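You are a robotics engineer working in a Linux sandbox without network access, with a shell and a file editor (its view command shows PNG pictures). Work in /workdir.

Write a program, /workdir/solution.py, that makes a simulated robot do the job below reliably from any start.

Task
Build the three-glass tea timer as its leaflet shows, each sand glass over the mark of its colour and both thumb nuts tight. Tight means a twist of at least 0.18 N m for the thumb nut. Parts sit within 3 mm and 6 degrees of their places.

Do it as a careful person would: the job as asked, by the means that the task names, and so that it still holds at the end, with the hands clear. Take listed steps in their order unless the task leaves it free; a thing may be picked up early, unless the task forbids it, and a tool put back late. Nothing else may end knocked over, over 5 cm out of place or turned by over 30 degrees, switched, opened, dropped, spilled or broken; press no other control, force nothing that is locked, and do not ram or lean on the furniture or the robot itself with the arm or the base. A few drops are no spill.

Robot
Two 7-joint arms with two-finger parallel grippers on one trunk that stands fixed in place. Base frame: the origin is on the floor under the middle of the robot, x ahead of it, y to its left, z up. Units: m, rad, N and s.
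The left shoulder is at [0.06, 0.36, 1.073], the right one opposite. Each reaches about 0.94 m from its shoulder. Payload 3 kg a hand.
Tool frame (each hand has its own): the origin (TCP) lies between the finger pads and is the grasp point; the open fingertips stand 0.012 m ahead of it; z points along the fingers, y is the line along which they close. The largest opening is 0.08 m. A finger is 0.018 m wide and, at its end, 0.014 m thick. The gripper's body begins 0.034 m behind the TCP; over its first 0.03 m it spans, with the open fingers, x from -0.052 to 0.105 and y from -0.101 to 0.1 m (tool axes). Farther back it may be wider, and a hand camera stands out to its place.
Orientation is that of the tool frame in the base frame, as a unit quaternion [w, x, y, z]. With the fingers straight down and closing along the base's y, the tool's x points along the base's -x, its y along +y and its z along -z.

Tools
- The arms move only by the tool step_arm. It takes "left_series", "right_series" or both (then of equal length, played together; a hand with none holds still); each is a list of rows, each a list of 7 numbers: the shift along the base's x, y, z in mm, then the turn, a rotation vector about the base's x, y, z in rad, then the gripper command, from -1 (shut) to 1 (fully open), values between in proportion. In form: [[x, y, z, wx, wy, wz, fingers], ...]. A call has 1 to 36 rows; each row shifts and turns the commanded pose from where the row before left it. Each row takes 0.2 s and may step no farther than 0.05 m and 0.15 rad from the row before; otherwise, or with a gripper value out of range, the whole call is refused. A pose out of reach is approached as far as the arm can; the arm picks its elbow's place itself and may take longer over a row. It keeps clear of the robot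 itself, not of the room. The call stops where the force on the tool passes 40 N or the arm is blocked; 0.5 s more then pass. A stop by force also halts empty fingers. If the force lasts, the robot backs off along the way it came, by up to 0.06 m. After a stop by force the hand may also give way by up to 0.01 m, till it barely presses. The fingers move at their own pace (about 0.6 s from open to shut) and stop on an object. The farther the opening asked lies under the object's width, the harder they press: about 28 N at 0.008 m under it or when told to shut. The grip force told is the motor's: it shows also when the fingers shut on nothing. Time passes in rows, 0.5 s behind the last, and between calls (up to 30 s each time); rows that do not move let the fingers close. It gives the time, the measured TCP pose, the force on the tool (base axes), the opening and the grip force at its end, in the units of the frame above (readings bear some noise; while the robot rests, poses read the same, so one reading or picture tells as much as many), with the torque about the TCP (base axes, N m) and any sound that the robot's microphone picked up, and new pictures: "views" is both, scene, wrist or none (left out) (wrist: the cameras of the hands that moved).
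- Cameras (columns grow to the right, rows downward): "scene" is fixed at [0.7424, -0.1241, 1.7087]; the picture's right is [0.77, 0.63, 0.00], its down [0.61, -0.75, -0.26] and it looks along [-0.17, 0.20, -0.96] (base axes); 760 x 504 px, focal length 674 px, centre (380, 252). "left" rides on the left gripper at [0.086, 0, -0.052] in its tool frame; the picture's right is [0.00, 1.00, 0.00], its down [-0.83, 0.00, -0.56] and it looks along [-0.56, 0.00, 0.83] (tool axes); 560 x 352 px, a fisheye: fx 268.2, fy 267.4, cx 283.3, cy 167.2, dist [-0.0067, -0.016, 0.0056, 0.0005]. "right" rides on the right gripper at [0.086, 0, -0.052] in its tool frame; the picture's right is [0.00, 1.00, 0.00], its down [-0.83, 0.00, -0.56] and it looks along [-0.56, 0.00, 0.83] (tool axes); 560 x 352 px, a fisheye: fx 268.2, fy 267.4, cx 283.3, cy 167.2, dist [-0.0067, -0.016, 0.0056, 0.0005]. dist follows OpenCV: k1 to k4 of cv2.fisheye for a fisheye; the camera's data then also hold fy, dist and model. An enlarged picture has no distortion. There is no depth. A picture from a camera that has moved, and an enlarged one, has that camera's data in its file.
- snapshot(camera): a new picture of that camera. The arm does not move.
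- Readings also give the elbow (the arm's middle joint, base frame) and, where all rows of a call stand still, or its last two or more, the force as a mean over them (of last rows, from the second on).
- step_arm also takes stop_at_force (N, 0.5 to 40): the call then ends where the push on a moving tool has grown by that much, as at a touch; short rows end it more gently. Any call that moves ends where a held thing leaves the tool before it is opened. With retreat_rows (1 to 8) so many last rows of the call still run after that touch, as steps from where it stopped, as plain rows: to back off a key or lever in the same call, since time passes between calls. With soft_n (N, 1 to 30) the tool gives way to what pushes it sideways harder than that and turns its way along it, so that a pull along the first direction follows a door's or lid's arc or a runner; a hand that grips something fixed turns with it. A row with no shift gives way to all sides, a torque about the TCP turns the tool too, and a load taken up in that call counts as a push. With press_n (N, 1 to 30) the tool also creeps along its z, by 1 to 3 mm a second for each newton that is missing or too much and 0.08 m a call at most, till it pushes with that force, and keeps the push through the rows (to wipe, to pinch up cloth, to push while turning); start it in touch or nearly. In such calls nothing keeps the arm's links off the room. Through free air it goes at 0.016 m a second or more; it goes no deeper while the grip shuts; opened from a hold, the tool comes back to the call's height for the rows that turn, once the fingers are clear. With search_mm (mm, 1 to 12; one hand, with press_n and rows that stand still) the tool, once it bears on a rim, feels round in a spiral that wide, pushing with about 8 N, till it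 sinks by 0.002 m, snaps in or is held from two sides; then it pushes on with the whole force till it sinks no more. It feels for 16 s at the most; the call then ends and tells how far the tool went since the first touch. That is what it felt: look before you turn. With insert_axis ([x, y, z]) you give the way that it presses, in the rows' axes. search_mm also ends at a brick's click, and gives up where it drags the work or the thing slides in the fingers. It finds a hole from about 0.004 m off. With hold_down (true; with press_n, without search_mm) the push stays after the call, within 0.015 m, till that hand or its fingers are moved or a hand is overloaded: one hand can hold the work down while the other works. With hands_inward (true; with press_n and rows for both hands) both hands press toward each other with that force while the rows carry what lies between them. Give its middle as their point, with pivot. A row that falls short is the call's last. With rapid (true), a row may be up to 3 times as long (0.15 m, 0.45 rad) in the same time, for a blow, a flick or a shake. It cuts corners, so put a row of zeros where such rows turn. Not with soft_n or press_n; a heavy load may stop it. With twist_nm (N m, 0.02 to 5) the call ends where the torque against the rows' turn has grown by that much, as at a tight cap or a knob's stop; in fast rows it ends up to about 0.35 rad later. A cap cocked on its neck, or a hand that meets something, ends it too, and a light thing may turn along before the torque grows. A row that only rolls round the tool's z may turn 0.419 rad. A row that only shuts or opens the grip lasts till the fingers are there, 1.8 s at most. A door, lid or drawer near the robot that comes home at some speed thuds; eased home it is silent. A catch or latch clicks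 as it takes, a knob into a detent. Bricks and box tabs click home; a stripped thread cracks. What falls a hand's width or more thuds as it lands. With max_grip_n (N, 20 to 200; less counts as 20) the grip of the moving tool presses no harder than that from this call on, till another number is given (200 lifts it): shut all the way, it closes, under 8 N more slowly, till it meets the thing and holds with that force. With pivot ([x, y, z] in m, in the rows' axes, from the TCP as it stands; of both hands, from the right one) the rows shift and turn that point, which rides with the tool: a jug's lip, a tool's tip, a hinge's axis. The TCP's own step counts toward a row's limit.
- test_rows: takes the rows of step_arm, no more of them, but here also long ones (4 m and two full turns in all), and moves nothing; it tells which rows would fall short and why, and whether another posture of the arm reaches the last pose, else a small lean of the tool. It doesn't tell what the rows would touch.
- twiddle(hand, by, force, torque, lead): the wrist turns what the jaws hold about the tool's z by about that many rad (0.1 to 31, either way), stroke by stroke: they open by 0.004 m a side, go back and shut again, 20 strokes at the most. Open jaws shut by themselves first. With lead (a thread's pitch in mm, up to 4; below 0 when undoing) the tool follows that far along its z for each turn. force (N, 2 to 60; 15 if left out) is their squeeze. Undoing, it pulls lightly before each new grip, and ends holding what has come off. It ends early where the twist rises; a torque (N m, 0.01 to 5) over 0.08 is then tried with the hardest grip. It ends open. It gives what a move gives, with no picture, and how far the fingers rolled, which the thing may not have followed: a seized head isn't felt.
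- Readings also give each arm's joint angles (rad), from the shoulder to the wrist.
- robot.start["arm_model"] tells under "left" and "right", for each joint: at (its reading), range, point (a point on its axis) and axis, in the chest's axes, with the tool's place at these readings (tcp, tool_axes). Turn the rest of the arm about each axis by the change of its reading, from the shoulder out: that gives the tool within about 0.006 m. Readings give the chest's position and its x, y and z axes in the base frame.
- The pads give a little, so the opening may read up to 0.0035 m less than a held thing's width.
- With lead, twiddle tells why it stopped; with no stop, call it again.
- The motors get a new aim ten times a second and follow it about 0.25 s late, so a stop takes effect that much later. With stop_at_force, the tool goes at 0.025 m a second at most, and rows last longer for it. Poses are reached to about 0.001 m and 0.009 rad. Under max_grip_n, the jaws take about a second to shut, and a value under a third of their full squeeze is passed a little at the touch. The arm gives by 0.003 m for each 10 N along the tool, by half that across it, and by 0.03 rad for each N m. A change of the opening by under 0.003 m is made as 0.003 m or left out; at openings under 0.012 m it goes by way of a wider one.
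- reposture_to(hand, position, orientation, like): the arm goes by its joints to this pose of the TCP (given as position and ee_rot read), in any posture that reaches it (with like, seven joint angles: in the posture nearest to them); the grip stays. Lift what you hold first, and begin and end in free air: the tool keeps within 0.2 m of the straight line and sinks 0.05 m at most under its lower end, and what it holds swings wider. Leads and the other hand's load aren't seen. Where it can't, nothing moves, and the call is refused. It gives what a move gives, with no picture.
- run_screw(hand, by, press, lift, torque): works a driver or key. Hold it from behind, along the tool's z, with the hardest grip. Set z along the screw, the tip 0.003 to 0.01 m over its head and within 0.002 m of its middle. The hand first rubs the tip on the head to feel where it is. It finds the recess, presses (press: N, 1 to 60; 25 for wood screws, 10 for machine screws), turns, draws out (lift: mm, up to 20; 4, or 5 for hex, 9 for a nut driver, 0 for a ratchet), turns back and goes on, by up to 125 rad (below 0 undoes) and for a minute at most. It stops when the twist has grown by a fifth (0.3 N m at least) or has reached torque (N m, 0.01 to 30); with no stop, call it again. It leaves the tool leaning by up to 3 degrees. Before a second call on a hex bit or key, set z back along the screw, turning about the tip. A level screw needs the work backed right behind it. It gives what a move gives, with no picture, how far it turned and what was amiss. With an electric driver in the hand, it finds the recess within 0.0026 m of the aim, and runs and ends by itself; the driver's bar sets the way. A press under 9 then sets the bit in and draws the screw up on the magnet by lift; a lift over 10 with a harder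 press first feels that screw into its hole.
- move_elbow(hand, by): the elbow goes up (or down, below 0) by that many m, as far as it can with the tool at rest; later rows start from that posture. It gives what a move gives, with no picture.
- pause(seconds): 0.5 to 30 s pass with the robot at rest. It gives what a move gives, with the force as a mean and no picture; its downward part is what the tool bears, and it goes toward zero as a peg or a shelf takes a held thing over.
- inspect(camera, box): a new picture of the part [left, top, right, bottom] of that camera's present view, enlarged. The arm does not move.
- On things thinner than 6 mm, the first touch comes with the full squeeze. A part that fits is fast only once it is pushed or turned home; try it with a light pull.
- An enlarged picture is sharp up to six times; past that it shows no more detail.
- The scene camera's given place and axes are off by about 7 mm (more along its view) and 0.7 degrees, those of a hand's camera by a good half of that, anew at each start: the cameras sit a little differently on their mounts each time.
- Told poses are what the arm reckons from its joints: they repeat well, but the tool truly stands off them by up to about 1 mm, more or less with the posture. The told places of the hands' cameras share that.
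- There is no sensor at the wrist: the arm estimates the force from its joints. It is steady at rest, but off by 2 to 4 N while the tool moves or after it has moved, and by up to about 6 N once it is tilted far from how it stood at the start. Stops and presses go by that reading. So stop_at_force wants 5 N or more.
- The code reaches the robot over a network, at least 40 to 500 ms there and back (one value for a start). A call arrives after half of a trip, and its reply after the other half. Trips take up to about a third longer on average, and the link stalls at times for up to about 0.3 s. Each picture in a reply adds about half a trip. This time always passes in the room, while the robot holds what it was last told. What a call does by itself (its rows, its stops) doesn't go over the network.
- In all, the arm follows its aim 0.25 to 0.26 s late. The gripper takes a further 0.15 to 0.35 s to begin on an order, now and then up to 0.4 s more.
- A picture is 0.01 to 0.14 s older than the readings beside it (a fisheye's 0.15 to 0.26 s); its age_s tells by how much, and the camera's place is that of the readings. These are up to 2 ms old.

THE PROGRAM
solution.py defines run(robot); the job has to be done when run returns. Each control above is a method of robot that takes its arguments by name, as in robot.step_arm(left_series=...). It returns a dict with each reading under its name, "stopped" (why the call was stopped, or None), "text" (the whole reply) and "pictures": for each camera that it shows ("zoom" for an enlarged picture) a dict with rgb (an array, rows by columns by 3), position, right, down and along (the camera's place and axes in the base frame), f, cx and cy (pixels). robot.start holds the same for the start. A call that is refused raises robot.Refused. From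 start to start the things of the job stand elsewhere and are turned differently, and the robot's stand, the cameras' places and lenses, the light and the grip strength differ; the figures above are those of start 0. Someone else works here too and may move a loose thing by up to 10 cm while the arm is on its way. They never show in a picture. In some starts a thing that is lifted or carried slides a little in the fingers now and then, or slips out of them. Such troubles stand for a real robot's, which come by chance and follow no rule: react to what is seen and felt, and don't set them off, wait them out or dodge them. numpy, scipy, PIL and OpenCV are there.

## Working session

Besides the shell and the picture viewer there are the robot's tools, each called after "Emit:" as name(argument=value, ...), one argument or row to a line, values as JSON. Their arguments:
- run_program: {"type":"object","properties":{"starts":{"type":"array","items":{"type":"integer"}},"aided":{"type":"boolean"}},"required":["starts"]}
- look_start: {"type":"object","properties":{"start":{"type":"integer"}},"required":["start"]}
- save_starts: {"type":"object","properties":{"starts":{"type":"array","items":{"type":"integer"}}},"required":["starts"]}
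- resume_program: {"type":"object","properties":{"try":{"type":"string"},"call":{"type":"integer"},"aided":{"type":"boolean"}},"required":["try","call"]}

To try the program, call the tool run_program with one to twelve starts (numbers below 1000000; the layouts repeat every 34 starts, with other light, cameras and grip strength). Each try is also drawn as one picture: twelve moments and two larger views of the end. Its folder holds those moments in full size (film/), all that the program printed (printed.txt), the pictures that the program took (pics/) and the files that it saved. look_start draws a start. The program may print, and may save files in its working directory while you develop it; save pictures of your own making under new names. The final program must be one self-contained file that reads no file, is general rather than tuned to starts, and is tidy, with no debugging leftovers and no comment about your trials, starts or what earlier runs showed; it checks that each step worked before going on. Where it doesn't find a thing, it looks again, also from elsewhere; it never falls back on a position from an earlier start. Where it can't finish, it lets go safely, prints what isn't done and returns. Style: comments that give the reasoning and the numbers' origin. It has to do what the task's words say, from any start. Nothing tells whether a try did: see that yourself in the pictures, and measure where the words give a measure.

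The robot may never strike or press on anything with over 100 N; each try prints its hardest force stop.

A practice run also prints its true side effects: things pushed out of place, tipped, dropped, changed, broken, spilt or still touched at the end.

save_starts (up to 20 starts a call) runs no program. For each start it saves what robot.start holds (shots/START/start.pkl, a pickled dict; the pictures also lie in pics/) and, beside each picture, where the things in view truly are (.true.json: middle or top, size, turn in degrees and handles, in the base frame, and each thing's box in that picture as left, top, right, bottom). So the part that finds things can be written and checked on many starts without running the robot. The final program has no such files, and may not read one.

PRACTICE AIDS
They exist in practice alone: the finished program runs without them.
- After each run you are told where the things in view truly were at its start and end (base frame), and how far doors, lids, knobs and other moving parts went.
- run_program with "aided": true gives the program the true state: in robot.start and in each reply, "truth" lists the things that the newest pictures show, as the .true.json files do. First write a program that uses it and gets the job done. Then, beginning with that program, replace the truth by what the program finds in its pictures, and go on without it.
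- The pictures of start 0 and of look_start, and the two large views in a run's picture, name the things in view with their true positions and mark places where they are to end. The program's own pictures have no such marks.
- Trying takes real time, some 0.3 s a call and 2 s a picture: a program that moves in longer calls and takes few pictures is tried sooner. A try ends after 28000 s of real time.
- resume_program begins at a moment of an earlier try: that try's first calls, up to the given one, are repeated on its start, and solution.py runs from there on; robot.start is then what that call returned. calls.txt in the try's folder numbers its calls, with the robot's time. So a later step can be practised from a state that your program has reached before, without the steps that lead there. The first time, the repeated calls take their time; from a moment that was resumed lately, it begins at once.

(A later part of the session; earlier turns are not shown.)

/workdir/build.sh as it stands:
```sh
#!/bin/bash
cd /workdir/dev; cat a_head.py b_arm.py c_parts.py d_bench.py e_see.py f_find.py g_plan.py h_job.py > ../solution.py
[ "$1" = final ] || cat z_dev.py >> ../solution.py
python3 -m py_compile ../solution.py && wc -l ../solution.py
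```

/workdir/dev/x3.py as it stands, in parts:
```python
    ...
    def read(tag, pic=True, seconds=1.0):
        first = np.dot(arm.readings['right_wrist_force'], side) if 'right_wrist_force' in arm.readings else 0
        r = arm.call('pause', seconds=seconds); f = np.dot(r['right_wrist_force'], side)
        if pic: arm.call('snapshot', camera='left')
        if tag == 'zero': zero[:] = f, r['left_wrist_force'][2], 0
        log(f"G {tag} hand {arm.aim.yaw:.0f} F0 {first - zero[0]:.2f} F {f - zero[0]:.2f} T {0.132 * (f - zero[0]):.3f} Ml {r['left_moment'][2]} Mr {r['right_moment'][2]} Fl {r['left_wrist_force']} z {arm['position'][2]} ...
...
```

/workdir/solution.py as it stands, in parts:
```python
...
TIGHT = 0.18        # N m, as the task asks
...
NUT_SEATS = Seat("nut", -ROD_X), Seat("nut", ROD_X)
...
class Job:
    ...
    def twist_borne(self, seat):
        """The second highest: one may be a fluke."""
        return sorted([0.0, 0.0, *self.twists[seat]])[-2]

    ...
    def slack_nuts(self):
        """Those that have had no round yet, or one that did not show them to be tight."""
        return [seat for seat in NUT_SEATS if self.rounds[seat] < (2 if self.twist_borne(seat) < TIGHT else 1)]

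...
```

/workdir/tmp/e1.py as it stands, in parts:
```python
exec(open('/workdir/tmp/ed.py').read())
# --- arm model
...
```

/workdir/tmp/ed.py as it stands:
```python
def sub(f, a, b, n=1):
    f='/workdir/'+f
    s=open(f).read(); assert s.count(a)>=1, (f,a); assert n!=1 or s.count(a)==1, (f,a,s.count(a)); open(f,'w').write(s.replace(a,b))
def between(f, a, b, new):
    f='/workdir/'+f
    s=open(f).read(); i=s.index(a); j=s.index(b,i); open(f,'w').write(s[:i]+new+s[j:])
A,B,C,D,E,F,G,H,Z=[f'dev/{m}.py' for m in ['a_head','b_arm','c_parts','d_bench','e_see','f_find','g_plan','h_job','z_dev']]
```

```bash
cd /workdir; grep -h "series" runs/036_start1028/log.txt | cut -c1-260 | head -40; grep -h "series" runs/036_start15/log.txt | cut -c1-260 | head -30
```

```text
[680 #436] series P 0.201 p0:1.11/33.4 s0:1.11/33.4 s1:1.11/33.4 s4:1.07/33.4 s1:1.20/33.4 s1:0.98/33.4 s1:1.16/33.4 s1:1.03/33.4 s1:0.89/33.3 s2:0.80/33.4 s30:2.60/33.6 s1:0.89/33.3
[696 #447] series P 0.134 p0:0.71/31.6 s0:0.71/31.6 s1:0.93/31.6 s2:0.80/31.6 s1:0.84/31.6 s1:0.89/31.6 s1:0.89/31.6 s1:0.89/31.6 s1:0.80/31.6 s30:2.34/31.9 s1:1.30/31.6
[712 #459] series P 0.271 p0:1.07/27.9 s0:1.07/27.9 s1:0.98/27.9 s2:1.15/27.9 s1:1.11/27.9 s1:1.07/27.8 s1:1.12/27.8 s1:1.03/27.8 s1:0.71/27.8 s2:1.29/27.8 s30:3.28/28.2 s1:0.71/27.8
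[726 #469] series P 0.137 p0:0.71/25.6 s0:0.71/25.6 s1:0.67/25.5 s2:0.67/25.5 s1:0.67/25.6 s1:0.62/25.5 s1:0.71/25.6 s1:0.67/25.6 s30:2.40/25.8 s1:1.33/25.7
[741 #479] series P 0.209 p0:1.34/30.8 s0:1.34/30.8 s1:1.34/30.8 s2:1.38/30.8 s1:1.03/30.8 s1:1.33/30.8 s1:1.29/30.8 s1:1.16/30.8 s30:2.92/31.1 s1:1.29/30.8
[761 #496] series B 0.100 p0:1.25/27.9 s0:1.25/27.9 s1:1.02/28.0 s2:0.84/27.9 s1:1.10/27.9 s1:0.94/27.9 s1:1.07/27.9 s1:1.21/27.9 s1:0.58/27.9 s5:2.05/28.1 s3:0.49/28.0 p0:0.62/28.0 s1:0.53/28.0 p0:0.62/28.0 s20:1.99/28.4 s3:2.08/28.1 s1:0.75/27.9
[782 #514] series C 0.074 p0:0.53/27.1 s0:0.53/27.1 s1:0.58/27.2 s2:0.58/27.1 s1:0.62/27.2 s1:0.62/27.2 s1:0.58/27.2 s1:0.58/27.1 s1:0.54/27.2 s2:0.89/27.2 s5:2.02/27.3 s2:1.32/27.3 p0:1.23/27.4 s1:1.32/27.3 p0:1.32/27.3 s20:1.48/27.3 s1:1.63/27.2 s1:0.90/27.2
[798 #528] series D 0.070 p0:0.90/25.4 s0:0.90/25.4 s1:0.72/25.4 s2:0.89/25.4 s1:0.88/25.4 s1:0.62/25.3 s9:1.71/25.5 s3:1.02/25.6 p0:1.06/25.6 s1:1.01/25.6 p0:0.97/25.6 s10:1.43/25.6 s2:1.53/25.4 s1:0.62/25.3
[818 #544] series B 0.232 p0:0.53/27.9 s0:0.53/27.9 s1:0.62/28.0 s2:0.53/27.9 s1:0.57/28.0 s1:0.66/28.0 s1:0.66/28.0 s1:0.57/27.9 s1:0.66/28.0 s2:0.75/28.0 s5:2.94/28.4 s3:1.86/28.3 p0:1.81/28.3 s20:2.47/28.2 s3:1.71/28.1 s1:0.66/27.9
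[835 #559] series C 0.098 p0:0.75/28.4 s0:0.75/28.4 s1:0.71/28.4 s2:0.62/28.3 s1:0.75/28.4 s1:0.71/28.4 s1:0.62/28.4 s1:0.75/28.5 s1:0.53/28.4 s5:2.09/28.6 s2:1.46/28.6 p0:1.41/28.6 s20:1.94/28.6 s2:1.39/28.5 s1:1.17/28.5
[856 #578] series D 0.079 p0:1.17/29.6 s0:1.17/29.6 s1:1.16/29.6 s2:0.94/29.6 s1:1.02/29.6 s1:0.93/29.6 s1:1.11/29.6 s1:1.03/29.6 s1:0.40/29.5 s9:2.39/29.8 s3:1.43/29.9 p0:1.42/29.9 s1:1.83/29.9 p0:1.70/29.9 s1:1.43/29.9 p0:1.42/29.9 s10:1.65/29.9 s3:1.45/29.5
[876 #594] series B 0.117 p0:0.53/26.8 s0:0.53/26.8 s1:0.62/26.8 s2:0.49/26.9 s1:0.40/26.8 s1:0.48/26.8 s1:0.44/26.8 s1:0.44/26.8 s1:0.44/26.8 s2:0.49/26.9 s5:2.02/27.0 s3:1.01/27.1 p0:0.79/27.1 s20:1.53/27.2 s3:1.65/26.9 s1:0.61/26.9
[894 #610] series C 0.074 p0:0.61/28.3 s0:0.61/28.3 s1:0.57/28.3 s2:0.48/28.3 s1:0.34/28.4 s1:0.43/28.4 s1:0.29/28.3 s1:0.29/28.3 s1:0.29/28.4 s5:2.00/28.6 s2:1.35/28.6 p0:1.30/28.6 s1:1.35/28.6 p0:1.40/28.6 s20:1.68/28.6 s1:1.10/28.4
[915 #628] series D 0.077 p0:1.10/27.7 s0:1.10/27.7 s1:1.05/27.6 s2:0.57/27.6 s1:0.70/27.6 s1:0.79/27.6 s1:0.78/27.6 s1:0.65/27.6 s1:0.16/27.5 s2:0.41/27.5 s9:1.27/27.6 s3:0.25/27.7 p0:0.25/27.7 s1:0.21/27.7 p0:0.34/27.7 s10:1.25/27.8 s3:0.44/27.6 s1:0.08/27.6
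[1112 #754] series P 0.047 p0:1.85/52.5 s0:1.85/52.5 s1:1.89/52.5 s3:0.46/52.5 s1:1.41/52.6 s1:1.28/52.5 s1:1.23/52.5 s1:1.41/52.5 s1:1.23/52.5 s30:2.47/52.7 s1:2.10/52.7
[1128 #765] series P 0.086 p0:2.02/55.2 s0:2.02/55.2 s1:1.93/55.2 s2:1.80/55.1 s1:1.75/55.1 s1:1.67/55.1 s1:2.18/55.1 s1:2.06/55.2 s1:1.92/55.1 s30:2.73/55.3 s1:1.79/55.1
[1143 #776] series P 0.153 p0:1.74/56.5 s0:1.74/56.5 s1:1.92/56.5 s2:2.05/56.5 s1:2.05/56.5 s1:1.52/56.5 s1:1.74/56.5 s1:1.75/56.5 s1:1.27/56.4 s30:2.95/56.8 s1:1.63/56.3
[1158 #787] series P -0.031 p0:1.39/56.8 s0:1.39/56.8 s1:1.39/56.8 s2:0.80/56.8 s1:1.11/56.8 s1:1.42/56.8 s1:1.00/56.8 s1:0.85/56.8 s1:1.39/56.8 s30:1.91/57.1 s1:2.15/56.9
[1174 #798] series P 0.069 p0:2.16/56.7 s0:2.16/56.7 s1:1.92/56.7 s2:1.68/56.6 s1:1.76/56.6 s1:1.81/56.6 s1:1.77/56.6 s1:1.61/56.6 s1:1.23/56.6 s30:2.30/56.7 s1:1.77/56.7
[1189 #809] series P 0.184 p0:1.78/57.1 s0:1.78/57.1 s1:1.74/57.1 s2:1.32/57.0 s1:1.15/57.0 s1:1.28/57.0 s1:1.20/57.0 s1:1.31/57.0 s1:1.28/57.0 s30:2.79/57.3 s1:1.35/57.0
[1208 #824] series B 0.091 p0:1.27/56.8 s0:1.27/56.8 s1:1.88/56.9 s2:0.84/56.8 s1:0.93/56.8 s1:1.06/56.8 s1:1.15/56.8 s1:1.10/56.8 s1:1.08/56.8 s5:2.54/57.1 s3:2.59/56.8 p0:1.95/56.7 s20:2.21/56.8 s2:1.84/56.9 s1:1.51/56.8
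[1225 #839] series C 0.064 p0:1.41/56.8 s0:1.41/56.8 s1:1.90/56.8 s2:1.56/56.8 s1:1.60/56.8 s1:1.54/56.8 s1:1.37/56.8 s1:1.65/56.8 s1:1.74/56.8 s5:3.29/57.0 s2:2.95/56.7 p0:2.36/56.7 s20:2.15/56.8 s2:1.82/56.7 s1:1.64/56.7
[1241 #853] series D -0.005 p0:1.59/56.4 s0:1.59/56.4 s1:1.52/56.5 s2:1.48/56.3 s1:1.37/56.4 s1:1.29/56.4 s1:1.42/56.4 s1:1.33/56.4 s1:1.33/56.4 s9:3.06/56.6 s3:2.85/56.4 p0:2.42/56.3 s10:1.85/56.3 s1:1.89/56.4
[1263 #871] series B 0.052 p0:1.88/56.2 s0:1.88/56.2 s1:2.63/56.3 s2:2.37/56.2 s1:2.50/56.3 s1:2.37/56.2 s1:2.37/56.2 s1:2.50/56.3 s1:2.50/56.2 s3:2.37/56.3 s5:4.21/56.6 s3:4.02/56.3 p0:3.60/56.3 s1:3.74/56.3 p0:3.69/56.1 s20:3.03/56.1 s4:2.77/56.2 s1:2.62/56.
[1281 #887] series C 0.033 p0:2.59/56.7 s0:2.59/56.7 s1:2.65/56.7 s2:1.79/56.7 s1:2.03/56.7 s1:2.07/56.6 s1:1.94/56.7 s1:1.81/56.6 s1:2.03/56.7 s2:2.61/56.9 s5:4.25/57.0 s2:4.10/56.8 p0:3.64/56.7 s20:2.83/56.7 s2:3.39/56.7 s1:2.57/56.7
[1300 #904] series D 0.084 p0:2.68/57.5 s0:2.68/57.5 s1:2.72/57.5 s2:2.94/57.5 s1:2.76/57.5 s1:2.67/57.5 s1:2.78/57.6 s1:2.67/57.5 s1:3.43/57.5 s9:4.10/57.8 s3:3.98/57.5 p0:3.65/57.5 s1:3.80/57.5 p0:3.84/57.5 s10:3.42/57.4 s3:2.61/57.5 s1:2.76/57.5
[1319 #919] series B 0.093 p0:2.54/55.5 s0:2.54/55.5 s1:2.62/55.5 s2:2.62/55.4 s1:2.67/55.4 s1:2.44/55.4 s1:2.71/55.5 s1:2.66/55.4 s1:2.57/55.5 s5:3.67/55.8 s3:3.58/55.4 p0:2.99/55.4 s20:3.39/55.5 s3:2.88/55.6 s1:2.59/55.5
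[1337 #934] series C 0.158 p0:2.46/55.6 s0:2.46/55.6 s1:2.37/55.6 s2:2.86/55.6 s1:2.80/55.6 s1:2.79/55.6 s1:2.79/55.6 s1:2.89/55.6 s1:2.88/55.6 s5:3.56/55.6 s2:3.88/55.6 p0:3.78/55.5 s20:4.25/55.7 s2:3.27/55.5 s1:3.01/55.5
[1356 #951] series D 0.087 p0:2.82/55.2 s0:2.82/55.2 s1:2.84/55.2 s2:2.72/55.2 s1:2.65/55.2 s1:2.61/55.2 s1:2.74/55.2 s1:2.60/55.2 s1:2.43/55.1 s9:4.28/55.5 s3:4.20/55.2 p0:4.14/55.2 s1:4.02/55.2 p0:3.87/55.1 s10:3.35/55.2 s3:3.03/55.3 s1:2.67/55.3
[872 #421] series P 0.121 p0:1.37/30.5 s0:1.37/30.5 s1:1.47/30.5 s5:1.33/30.6 s1:1.08/30.5 s1:1.08/30.5 s1:0.97/30.5 s1:1.17/30.5 s1:1.08/30.5 s2:1.29/30.4 s30:2.25/30.7 s1:1.31/30.5
[891 #431] series P 0.152 p0:1.40/27.5 s0:1.40/27.5 s1:1.29/27.6 s2:1.29/27.6 s1:1.20/27.5 s1:1.30/27.5 s1:1.19/27.5 s1:1.51/27.6 s30:2.56/27.9 s1:1.37/27.7
[913 #443] series P 0.114 p0:1.27/28.1 s0:1.27/28.1 s1:1.37/28.1 s2:1.16/28.1 s1:1.16/28.0 s1:1.27/28.0 s1:1.37/28.0 s1:1.36/28.0 s1:1.27/28.1 s2:1.71/28.2 s30:2.61/28.2 s1:1.72/28.0
[933 #454] series P 0.054 p0:1.41/23.0 s0:1.41/23.0 s1:1.54/23.0 s2:1.51/23.0 s1:1.51/23.0 s1:1.51/22.9 s1:1.53/23.0 s1:1.62/23.0 s1:1.53/22.9 s30:2.62/23.1 s1:2.20/23.0
[954 #465] series P 0.051 p0:2.17/27.1 s0:2.17/27.1 s1:2.21/27.0 s2:1.32/27.0 s1:1.40/27.1 s1:1.30/27.1 s1:1.20/27.0 s1:1.30/27.0 s1:1.29/27.1 s30:2.17/27.2 s1:1.77/27.1
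[982 #482] series B 0.067 p0:1.77/25.0 s0:1.77/25.0 s1:1.74/25.0 s2:1.22/25.0 s1:1.22/24.9 s1:1.31/25.0 s1:1.30/24.9 s1:1.30/25.0 s1:1.41/24.9 s5:2.10/25.0 s3:2.22/24.9 p0:1.88/24.8 s1:1.76/24.8 p0:1.76/24.8 s20:1.82/24.9 s3:1.12/24.9 s1:1.22/24.9
[1008 #498] series C -0.080 p0:1.12/23.3 s0:1.12/23.3 s1:1.50/23.4 s2:1.31/23.3 s1:1.19/23.3 s1:1.31/23.3 s1:1.39/23.4 s1:1.41/23.3 s1:1.42/23.3 s2:1.90/23.5 s5:1.50/23.3 s2:1.60/23.2 p0:1.60/23.2 s20:0.79/23.3 s1:0.57/23.4 s1:0.69/23.3
[1038 #517] series D 0.087 p0:0.67/22.2 s0:0.67/22.2 s1:0.79/22.3 s2:0.69/22.2 s1:0.59/22.3 s1:0.61/22.3 s1:0.61/22.2 s1:0.67/22.2 s1:0.79/22.2 s9:1.56/22.4 s3:1.69/22.2 p0:1.36/22.1 s1:1.17/22.1 p0:1.26/22.1 s1:1.26/22.1 p0:1.26/22.1 s10:1.38/22.2 s4:1.16/22.
[1066 #533] series B 0.109 p0:0.60/25.8 s0:0.60/25.8 s1:0.78/25.9 s2:0.57/26.0 s1:0.64/25.8 s1:0.64/25.9 s1:0.54/25.8 s1:0.55/25.8 s1:0.64/25.8 s2:0.72/25.9 s5:1.44/26.0 s3:1.51/25.7 p0:1.20/25.7 s20:1.42/25.8 s3:0.55/25.9 s1:0.57/25.9
[1090 #547] series C 0.023 p0:0.57/24.9 s0:0.57/24.9 s1:0.36/24.9 s2:0.65/24.8 s1:0.90/24.8 s1:0.67/24.8 s1:0.55/24.9 s1:1.08/24.9 s1:0.57/24.8 s5:1.43/25.0 s2:1.40/24.8 p0:1.38/24.8 s20:1.31/24.9 s1:1.13/24.9
[1119 #566] series D 0.054 p0:1.02/26.5 s0:1.02/26.5 s1:1.08/26.4 s2:0.84/26.4 s1:0.78/26.4 s1:0.70/26.4 s1:0.78/26.4 s1:0.75/26.4 s1:0.57/26.3 s9:1.16/26.4 s3:0.77/26.2 p0:0.65/26.2 s1:0.56/26.1 p0:0.59/26.1 s1:0.46/26.1 p0:0.37/26.1 s10:1.18/26.2 s4:0.37/26.
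[1146 #582] series B 0.045 p0:0.49/26.4 s0:0.49/26.4 s1:0.39/26.4 s2:0.17/26.3 s1:0.10/26.3 s1:0.19/26.4 s1:0.19/26.3 s1:0.19/26.3 s5:0.74/26.5 s3:0.80/26.2 p0:0.67/26.2 s1:0.57/26.2 p0:0.27/26.1 s20:1.09/26.3 s4:0.82/26.4 s1:0.74/26.3
[1170 #597] series C 0.002 p0:0.64/26.5 s0:0.64/26.5 s1:0.74/26.5 s2:0.72/26.6 s1:0.54/26.5 s1:0.64/26.5 s1:0.63/26.5 s1:0.64/26.5 s1:0.74/26.5 s2:0.64/26.5 s5:0.90/26.6 s2:1.25/26.5 p0:1.25/26.5 s20:1.31/26.6 s1:1.29/26.6
[1195 #612] series D 0.022 p0:1.06/27.6 s0:1.06/27.6 s1:1.06/27.6 s2:1.13/27.6 s1:1.16/27.6 s1:1.17/27.6 s1:0.96/27.6 s1:0.99/27.6 s1:0.76/27.5 s9:1.57/27.7 s3:1.57/27.4 p0:1.27/27.4 s10:1.16/27.5 s3:0.90/27.6 s1:0.59/27.6
[1492 #770] series P 0.090 p0:1.10/29.6 s0:1.10/29.6 s1:1.10/29.6 s3:1.22/29.6 s1:1.10/29.6 s1:1.13/29.7 s1:1.19/29.7 s1:1.19/29.6 s1:1.06/29.6 s30:2.24/29.8 s1:1.54/29.7
[1514 #782] series P 0.036 p0:1.53/27.1 s0:1.53/27.1 s1:1.41/27.1 s2:1.37/27.0 s1:1.41/27.0 s1:1.53/27.1 s1:1.38/27.1 s1:1.40/27.0 s1:1.06/26.9 s2:1.34/27.0 s30:1.69/27.1 s1:1.25/26.9
[1534 #793] series P 0.158 p0:1.31/21.3 s0:1.31/21.3 s1:1.21/21.3 s2:1.27/21.3 s1:1.40/21.4 s1:1.27/21.3 s1:1.27/21.3 s1:1.27/21.3 s1:1.21/21.3 s30:2.51/21.6 s1:1.24/21.2
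[1555 #804] series P 0.129 p0:1.03/23.3 s0:1.03/23.3 s1:1.00/23.3 s2:0.94/23.3 s1:0.90/23.3 s1:1.03/23.3 s1:1.13/23.3 s1:1.13/23.3 s1:1.00/23.3 s30:2.20/23.5 s1:1.19/23.3
[1575 #815] series P 0.153 p0:1.03/23.7 s0:1.03/23.7 s1:0.99/23.8 s2:1.09/23.8 s1:1.03/23.7 s1:0.90/23.8 s1:0.90/23.7 s1:0.93/23.7 s1:0.99/23.7 s30:2.32/23.9 s1:1.12/23.7
[1596 #826] series P 0.069 p0:1.22/23.8 s0:1.22/23.8 s1:1.06/23.8 s2:0.96/23.8 s1:1.06/23.7 s1:1.09/23.8 s1:0.90/23.7 s1:1.06/23.8 s1:1.06/23.8 s30:2.35/24.0 s1:1.81/23.8
[1623 #843] series B 0.209 p0:1.46/24.3 s0:1.46/24.3 s1:1.58/24.4 s2:1.46/24.4 s1:1.56/24.4 s1:1.46/24.3 s1:1.12/24.3 s1:1.31/24.4 s1:1.18/24.3 s5:1.31/24.2 s3:1.21/24.5 p0:1.24/24.5 s1:1.21/24.5 p0:1.21/24.5 s20:2.94/24.9 s3:1.33/24.1 s1:0.77/24.1
[1648 #858] series C -0.016 p0:0.93/23.4 s0:0.93/23.4 s1:1.09/23.5 s2:0.96/23.5 s1:1.09/23.4 s1:0.81/23.3 s1:0.90/23.4 s1:0.90/23.4 s1:0.90/23.4 s2:0.93/23.5 s5:1.35/23.4 s2:1.03/23.6 p0:1.00/23.6 s20:1.88/23.7 s1:2.01/23.6
[1673 #874] series D -0.024 p0:1.90/24.8 s0:1.90/24.8 s1:1.81/24.8 s2:1.77/24.7 s1:1.90/24.7 s1:1.68/24.7 s1:1.74/24.7 s1:1.62/24.7 s1:1.40/24.6 s9:2.22/24.8 s3:1.52/24.9 p0:1.37/24.9 s1:1.81/24.8 p0:1.27/24.8 s10:1.42/24.6 s1:1.52/24.6
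[1697 #888] series B 0.250 p0:1.67/22.5 s0:1.67/22.5 s1:1.45/22.5 s2:1.54/22.6 s1:1.61/22.5 s1:1.67/22.5 s5:2.40/22.6 s3:1.54/22.6 p0:1.64/22.7 s1:1.64/22.8 p0:1.54/22.8 s20:3.57/23.3 s4:1.54/22.3 s1:1.51/22.4
[1722 #903] series C 0.138 p0:1.51/22.9 s0:1.51/22.9 s1:1.51/22.9 s2:1.51/23.0 s1:1.54/22.9 s1:1.54/22.9 s1:1.54/22.9 s1:1.82/23.0 s1:1.66/22.9 s2:2.87/23.0 s5:2.64/23.0 s2:1.95/23.0 p0:1.95/23.1 s20:3.24/23.5 s1:2.17/23.0
[1749 #920] series D -0.016 p0:1.98/22.8 s0:1.98/22.8 s1:2.05/22.8 s2:2.14/22.9 s1:1.98/22.8 s1:1.95/22.8 s1:1.95/22.8 s1:2.05/22.8 s1:1.95/22.8 s9:1.86/22.8 s3:1.89/23.0 p0:1.98/23.0 s1:1.98/23.1 p0:1.79/23.1 s10:1.92/23.0 s3:3.06/23.0 s1:1.79/22.8
[1776 #937] series B -0.007 p0:1.72/23.6 s0:1.72/23.6 s1:1.78/23.6 s2:1.81/23.6 s1:1.81/23.6 s1:1.69/23.6 s1:1.72/23.6 s1:1.81/23.6 s1:1.81/23.6 s2:1.72/23.6 s5:2.61/23.7 s3:1.72/23.8 p0:1.75/23.8 s1:1.72/23.8 p0:1.72/23.9 s20:1.75/23.7 s1:1.63/23.6
[1803 #954] series C 0.004 p0:1.71/24.1 s0:1.71/24.1 s1:1.62/24.1 s2:1.59/24.1 s1:1.52/24.1 s1:1.62/24.2 s1:1.75/24.1 s1:1.62/24.1 s1:1.62/24.1 s3:1.68/24.1 s5:1.68/24.1 s2:1.59/24.2 p0:1.56/24.2 s1:1.68/24.2 p0:1.65/24.2 s20:1.94/24.2 s1:1.90/24.1
[1831 #971] series D 0.138 p0:1.80/19.8 s0:1.80/19.8 s1:1.80/19.8 s2:1.80/19.8 s1:1.77/19.8 s1:1.87/19.8 s1:1.87/19.8 s1:1.68/19.8 s1:1.93/19.8 s9:2.82/20.0 s3:2.02/19.9 p0:1.99/20.0 s1:1.90/20.1 p0:1.90/20.1 s10:2.75/20.5 s4:1.01/19.6 s1:0.75/19.8
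```

```bash
cd /workdir; python3 - <<'EOF'
exec(open('/workdir/tmp/ed.py').read())
sub(H,'''"""Those that have had no round yet, or one that did not show them to be tight."""
        return [seat for seat in NUT_SEATS if self.rounds[seat] < (2 if self.twist_borne(seat) < TIGHT else 1)]''',
'''"""Those that have had no round yet, or none that showed them to be tight. Three are all that a hand can usefully give."""
        return [seat for seat in NUT_SEATS if self.rounds[seat] < (3 if self.twist_borne(seat) < TIGHT else 1)]''')
EOF
./build.sh final; python3 -m py_compile solution.py; wc solution.py; grep -n "log(\|STATE\|truth\|open(\|import " solution.py; sed -n 1,60p solution.py; cp solution.py old/solution_037.py
```

```text
2216 ../solution.py
  2216  14407 118608 solution.py
13:import functools
14:import itertools
15:from dataclasses import dataclass, field, replace
17:import cv2
18:import numpy as np
19:from scipy.spatial import ConvexHull, cKDTree
20:from scipy.spatial.transform import Rotation
779:            log = np.log((cv2.GaussianBlur(self.rgb, (0, 0), 0.8) + 6) / (self.arm.table_colour + 6))
1286:    red, green, blue = np.log(np.median(sample(view.rgb, view.pixels(points)), axis=1) + 1).T
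"""Builds the three-glass tea timer: pillars, sand glasses, top bar, thumb nuts.

Only the hand cameras are used. A survey from above finds the parts roughly; each hand
then calibrates its camera on the timer's base. Every part is measured closely before it
is grasped, again in the fingers just before it is fitted, and once more after it is let
go. Hand poses are picked for reach and for clearance from everything that was seen.
The nuts take both hands: one turns, the other stops the timer from turning along and
gauges the twist by the push that it feels.
When anything is amiss, the table is surveyed anew, and what has fallen is stood up again.

Lengths are in m, angles in degrees unless a name says otherwise.
"""
import functools
import itertools
from dataclasses import dataclass, field, replace

import cv2
import numpy as np
from scipy.spatial import ConvexHull, cKDTree
from scipy.spatial.transform import Rotation

# ---------------------------------------------------------------------------- the kit
# Sizes measured on the parts in enlarged pictures. Heights count from a part's underside.
BASE_SIZE, BAR_SIZE, WOOD_CHAMFER = (0.160, 0.054, 0.018), (0.160, 0.040, 0.010), 0.0009
ROD_X, ROD_R, ROD_TOP, THREAD_LENGTH = 0.064, 0.003, 0.126, 0.010
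POCKET_X, POCKET_R, POCKET_FLOOR = 0.032, 0.014, 0.011
BAR_HOLES = [(-ROD_X, 0.0036), (-POCKET_X, 0.0065), (0.0, 0.0065), (POCKET_X, 0.0065), (ROD_X, 0.0036)]
PILLAR_R, PILLAR_H, BORE_R = 0.00745, 0.090, 0.0035
GLASS_R, GLASS_H, NUB_R = 0.012, 0.105, 0.005
GLASS_CAPS, GLASS_SHOULDER = (0.014, 0.073), 0.096      # clear between its coloured caps; a nub stands on the shoulder
NUT_R, NUT_H, NUT_PITCH = 0.0131, 0.016, 0.001
COLLAR_R, COLLAR_H = 0.007, 0.003       # under the nut, round its blind bore
TIGHT = 0.18        # N m, as the task asks
COLOURS = ("green", "yellow", "red")
HEIGHTS = {"pillar": PILLAR_H, "glass": GLASS_H, "bar": BAR_SIZE[2], "nut": NUT_H}
BAR_TOP = BASE_SIZE[2] + PILLAR_H + BAR_SIZE[2]
# How high its holder keeps a part off the table, and the holders as blocks (x, size): a board
# with two pegs, a rack, and a plate with two ribs.
HOLDER_LIFT = {"pillar": 0.012, "glass": 0.005, "bar": 0.016, "nut": 0.0}
HOLDER_BLOCKS = {
    "pillar": [(0.0, (0.12, 0.05, 0.012)), (-0.035, (0.006, 0.006, 0.034)), (0.035, (0.006, 0.006, 0.034))],
    "glass": [(0.0, (0.18, 0.05, 0.016))],
    "bar": [(0.0, (0.11, 0.05, 0.004)), (-0.05, (0.01, 0.05, 0.016)), (0.05, (0.01, 0.05, 0.016))]}
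# The leaflet's face: width, and how far back and up its top edge lies from its foot.
LEAFLET = (0.42, 0.14, 0.265)

UP = np.array([0.0, 0.0, 1.0])


class Lost(Exception):
    """Something is not where it should be, so the table has to be looked over again."""


def up(height):
    return UP * height


def turn_z(yaw):
    c, s = np.cos(np.radians(yaw)), np.sin(np.radians(yaw))
    return np.array([[c, -s, 0.0], [s, c, 0.0], [0.0, 0.0, 1.0]])
```

```bash
cd /workdir; cat tmp/sim.py | head -30; cat build.sh; grep -n -i "trial\|start [0-9]\|earlier run\|debug\|TODO" solution.py
```

```text
"""kinematic dry run: python3 tmp/sim.py layouts"""
exec(open('/workdir/tmp/p2.py').read().split("if __name__")[0])
import random
class Sim:
    class Refused(Exception): pass
    def __init__(s,i):
        s.start=pickle.load(open(f'/workdir/shots/{i}/start.pkl','rb')); s.M=s.start['arm_model']; s.chest=np.array(s.start['chest position'])
        s.q={h:np.array(s.start[h+'_joint angles'],float) for h in ('left','right')}; s.w={h:0.08 for h in s.q}; s.t=0; s.rec=[]; s.tag=''; s.n=0; s.rep=0
        s.aim={h:s.fk(h,s.q[h])[2:] for h in s.q}
    def fk(s,name,q):
        m=s.M[name]; P=np.array(m['point'],float); A=np.array(m['axis'],float); t=np.array(m['tcp'],float); T=np.array(m['tool_axes'],float).T
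        for i in range(7):
            Rr=cv2.Rodrigues(A[i]*(q[i]-m['at'][i]))[0]
            P[i+1:]=P[i]+(P[i+1:]-P[i])@Rr.T; A[i+1:]=A[i+1:]@Rr.T; t=P[i]+Rr@(t-P[i]); T=Rr@T
        return P+s.chest,A,t+s.chest,T
    def ik(s,h,q,p,R,n=3):
        lo,hi=np.array(s.M[h]['range']).T
        for _ in range(n):
            P,A,t,T=s.fk(h,q); J=np.vstack([np.cross(A,t-P).T,A.T]); e=np.r_[p-t,cv2.Rodrigues(R@T.T)[0].ravel()]
            dq=J.T@np.linalg.solve(J@J.T+1e-4*np.eye(6),e); at=(q+dq<lo)|(q+dq>hi)
            if at.any(): J[:,at]=0; dq=J.T@np.linalg.solve(J@J.T+1e-4*np.eye(6),e)
            q=np.clip(q+dq*min(1,0.3/(np.abs(dq).max()+1e-9)),lo,hi)
        return q
    def note(s,h):
        P=s.fk(h,s.q[h])[0]; sd=1 if h=='left' else -1
        s.rec.append((sd*P[3,1],h,s.tag,P[3].round(2),s.q[h].round(2),s.n,sd*P[5,1]))
    def reply(s):
        r=dict(stopped=None,text='',t=s.t); s.n+=1
        for h in s.q:
            P,A,t,T=s.fk(h,s.q[h]); p,R=s.aim[h]
#!/bin/bash
cd /workdir/dev; cat a_head.py b_arm.py c_parts.py d_bench.py e_see.py f_find.py g_plan.py h_job.py > ../solution.py
[ "$1" = final ] || cat z_dev.py >> ../solution.py
python3 -m py_compile ../solution.py && wc -l ../solution.py
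```

```bash
cd /workdir; python3 - <<'EOF'
exec(open('/workdir/tmp/ed.py').read())
sub(H,'or none that showed them to be tight. Three are all that a hand can usefully give."""','or none that showed them to be tight. Each gains less than the last, so three at most."""')
EOF
./build.sh final; cp solution.py old/solution_037.py; head -12 tmp/p2.py | cut -c1-200; (time OMP_NUM_THREADS=1 timeout 200 python3 tmp/sim.py 2) 2>&1 | tail -20 | cut -c1-220; cmp solution.py old/solution_037.py && echo same
```

```text
2216 ../solution.py
exec(open('/workdir/dev/off.py').read())
sys.path.insert(0,'/workdir/dev'); from truthlib import merged
import time
class R0:
    def __init__(s,i): s.start=pickle.load(open(f'/workdir/shots/{i}/start.pkl','rb'))
def true_bench(i):
    T=merged(i); P=truth_parts(T); base=[p for p in P if p.kind=='base'][0]; loose=[p for p in P if p is not base]
    fx=list(holders_under(loose,0.73)); cl=[]
    on=np.zeros(GRID.shape[:2],np.uint8)
    for t in T:
        if t['name']=='leaflet':
            R=turn_z(t['yaw']); fx.append(Part('leaflet',np.array([*t['centre'][:2],0.73])-R[:,1]*0.193/2,R))
 2 t 711 rep 12 | l 0.383 | r 0.394 /park [-0.14 -0.39  1.33] q3 -0.12 w 0.38

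real	0m20.878s
user	0m19.111s
sys	0m1.667s
same
```

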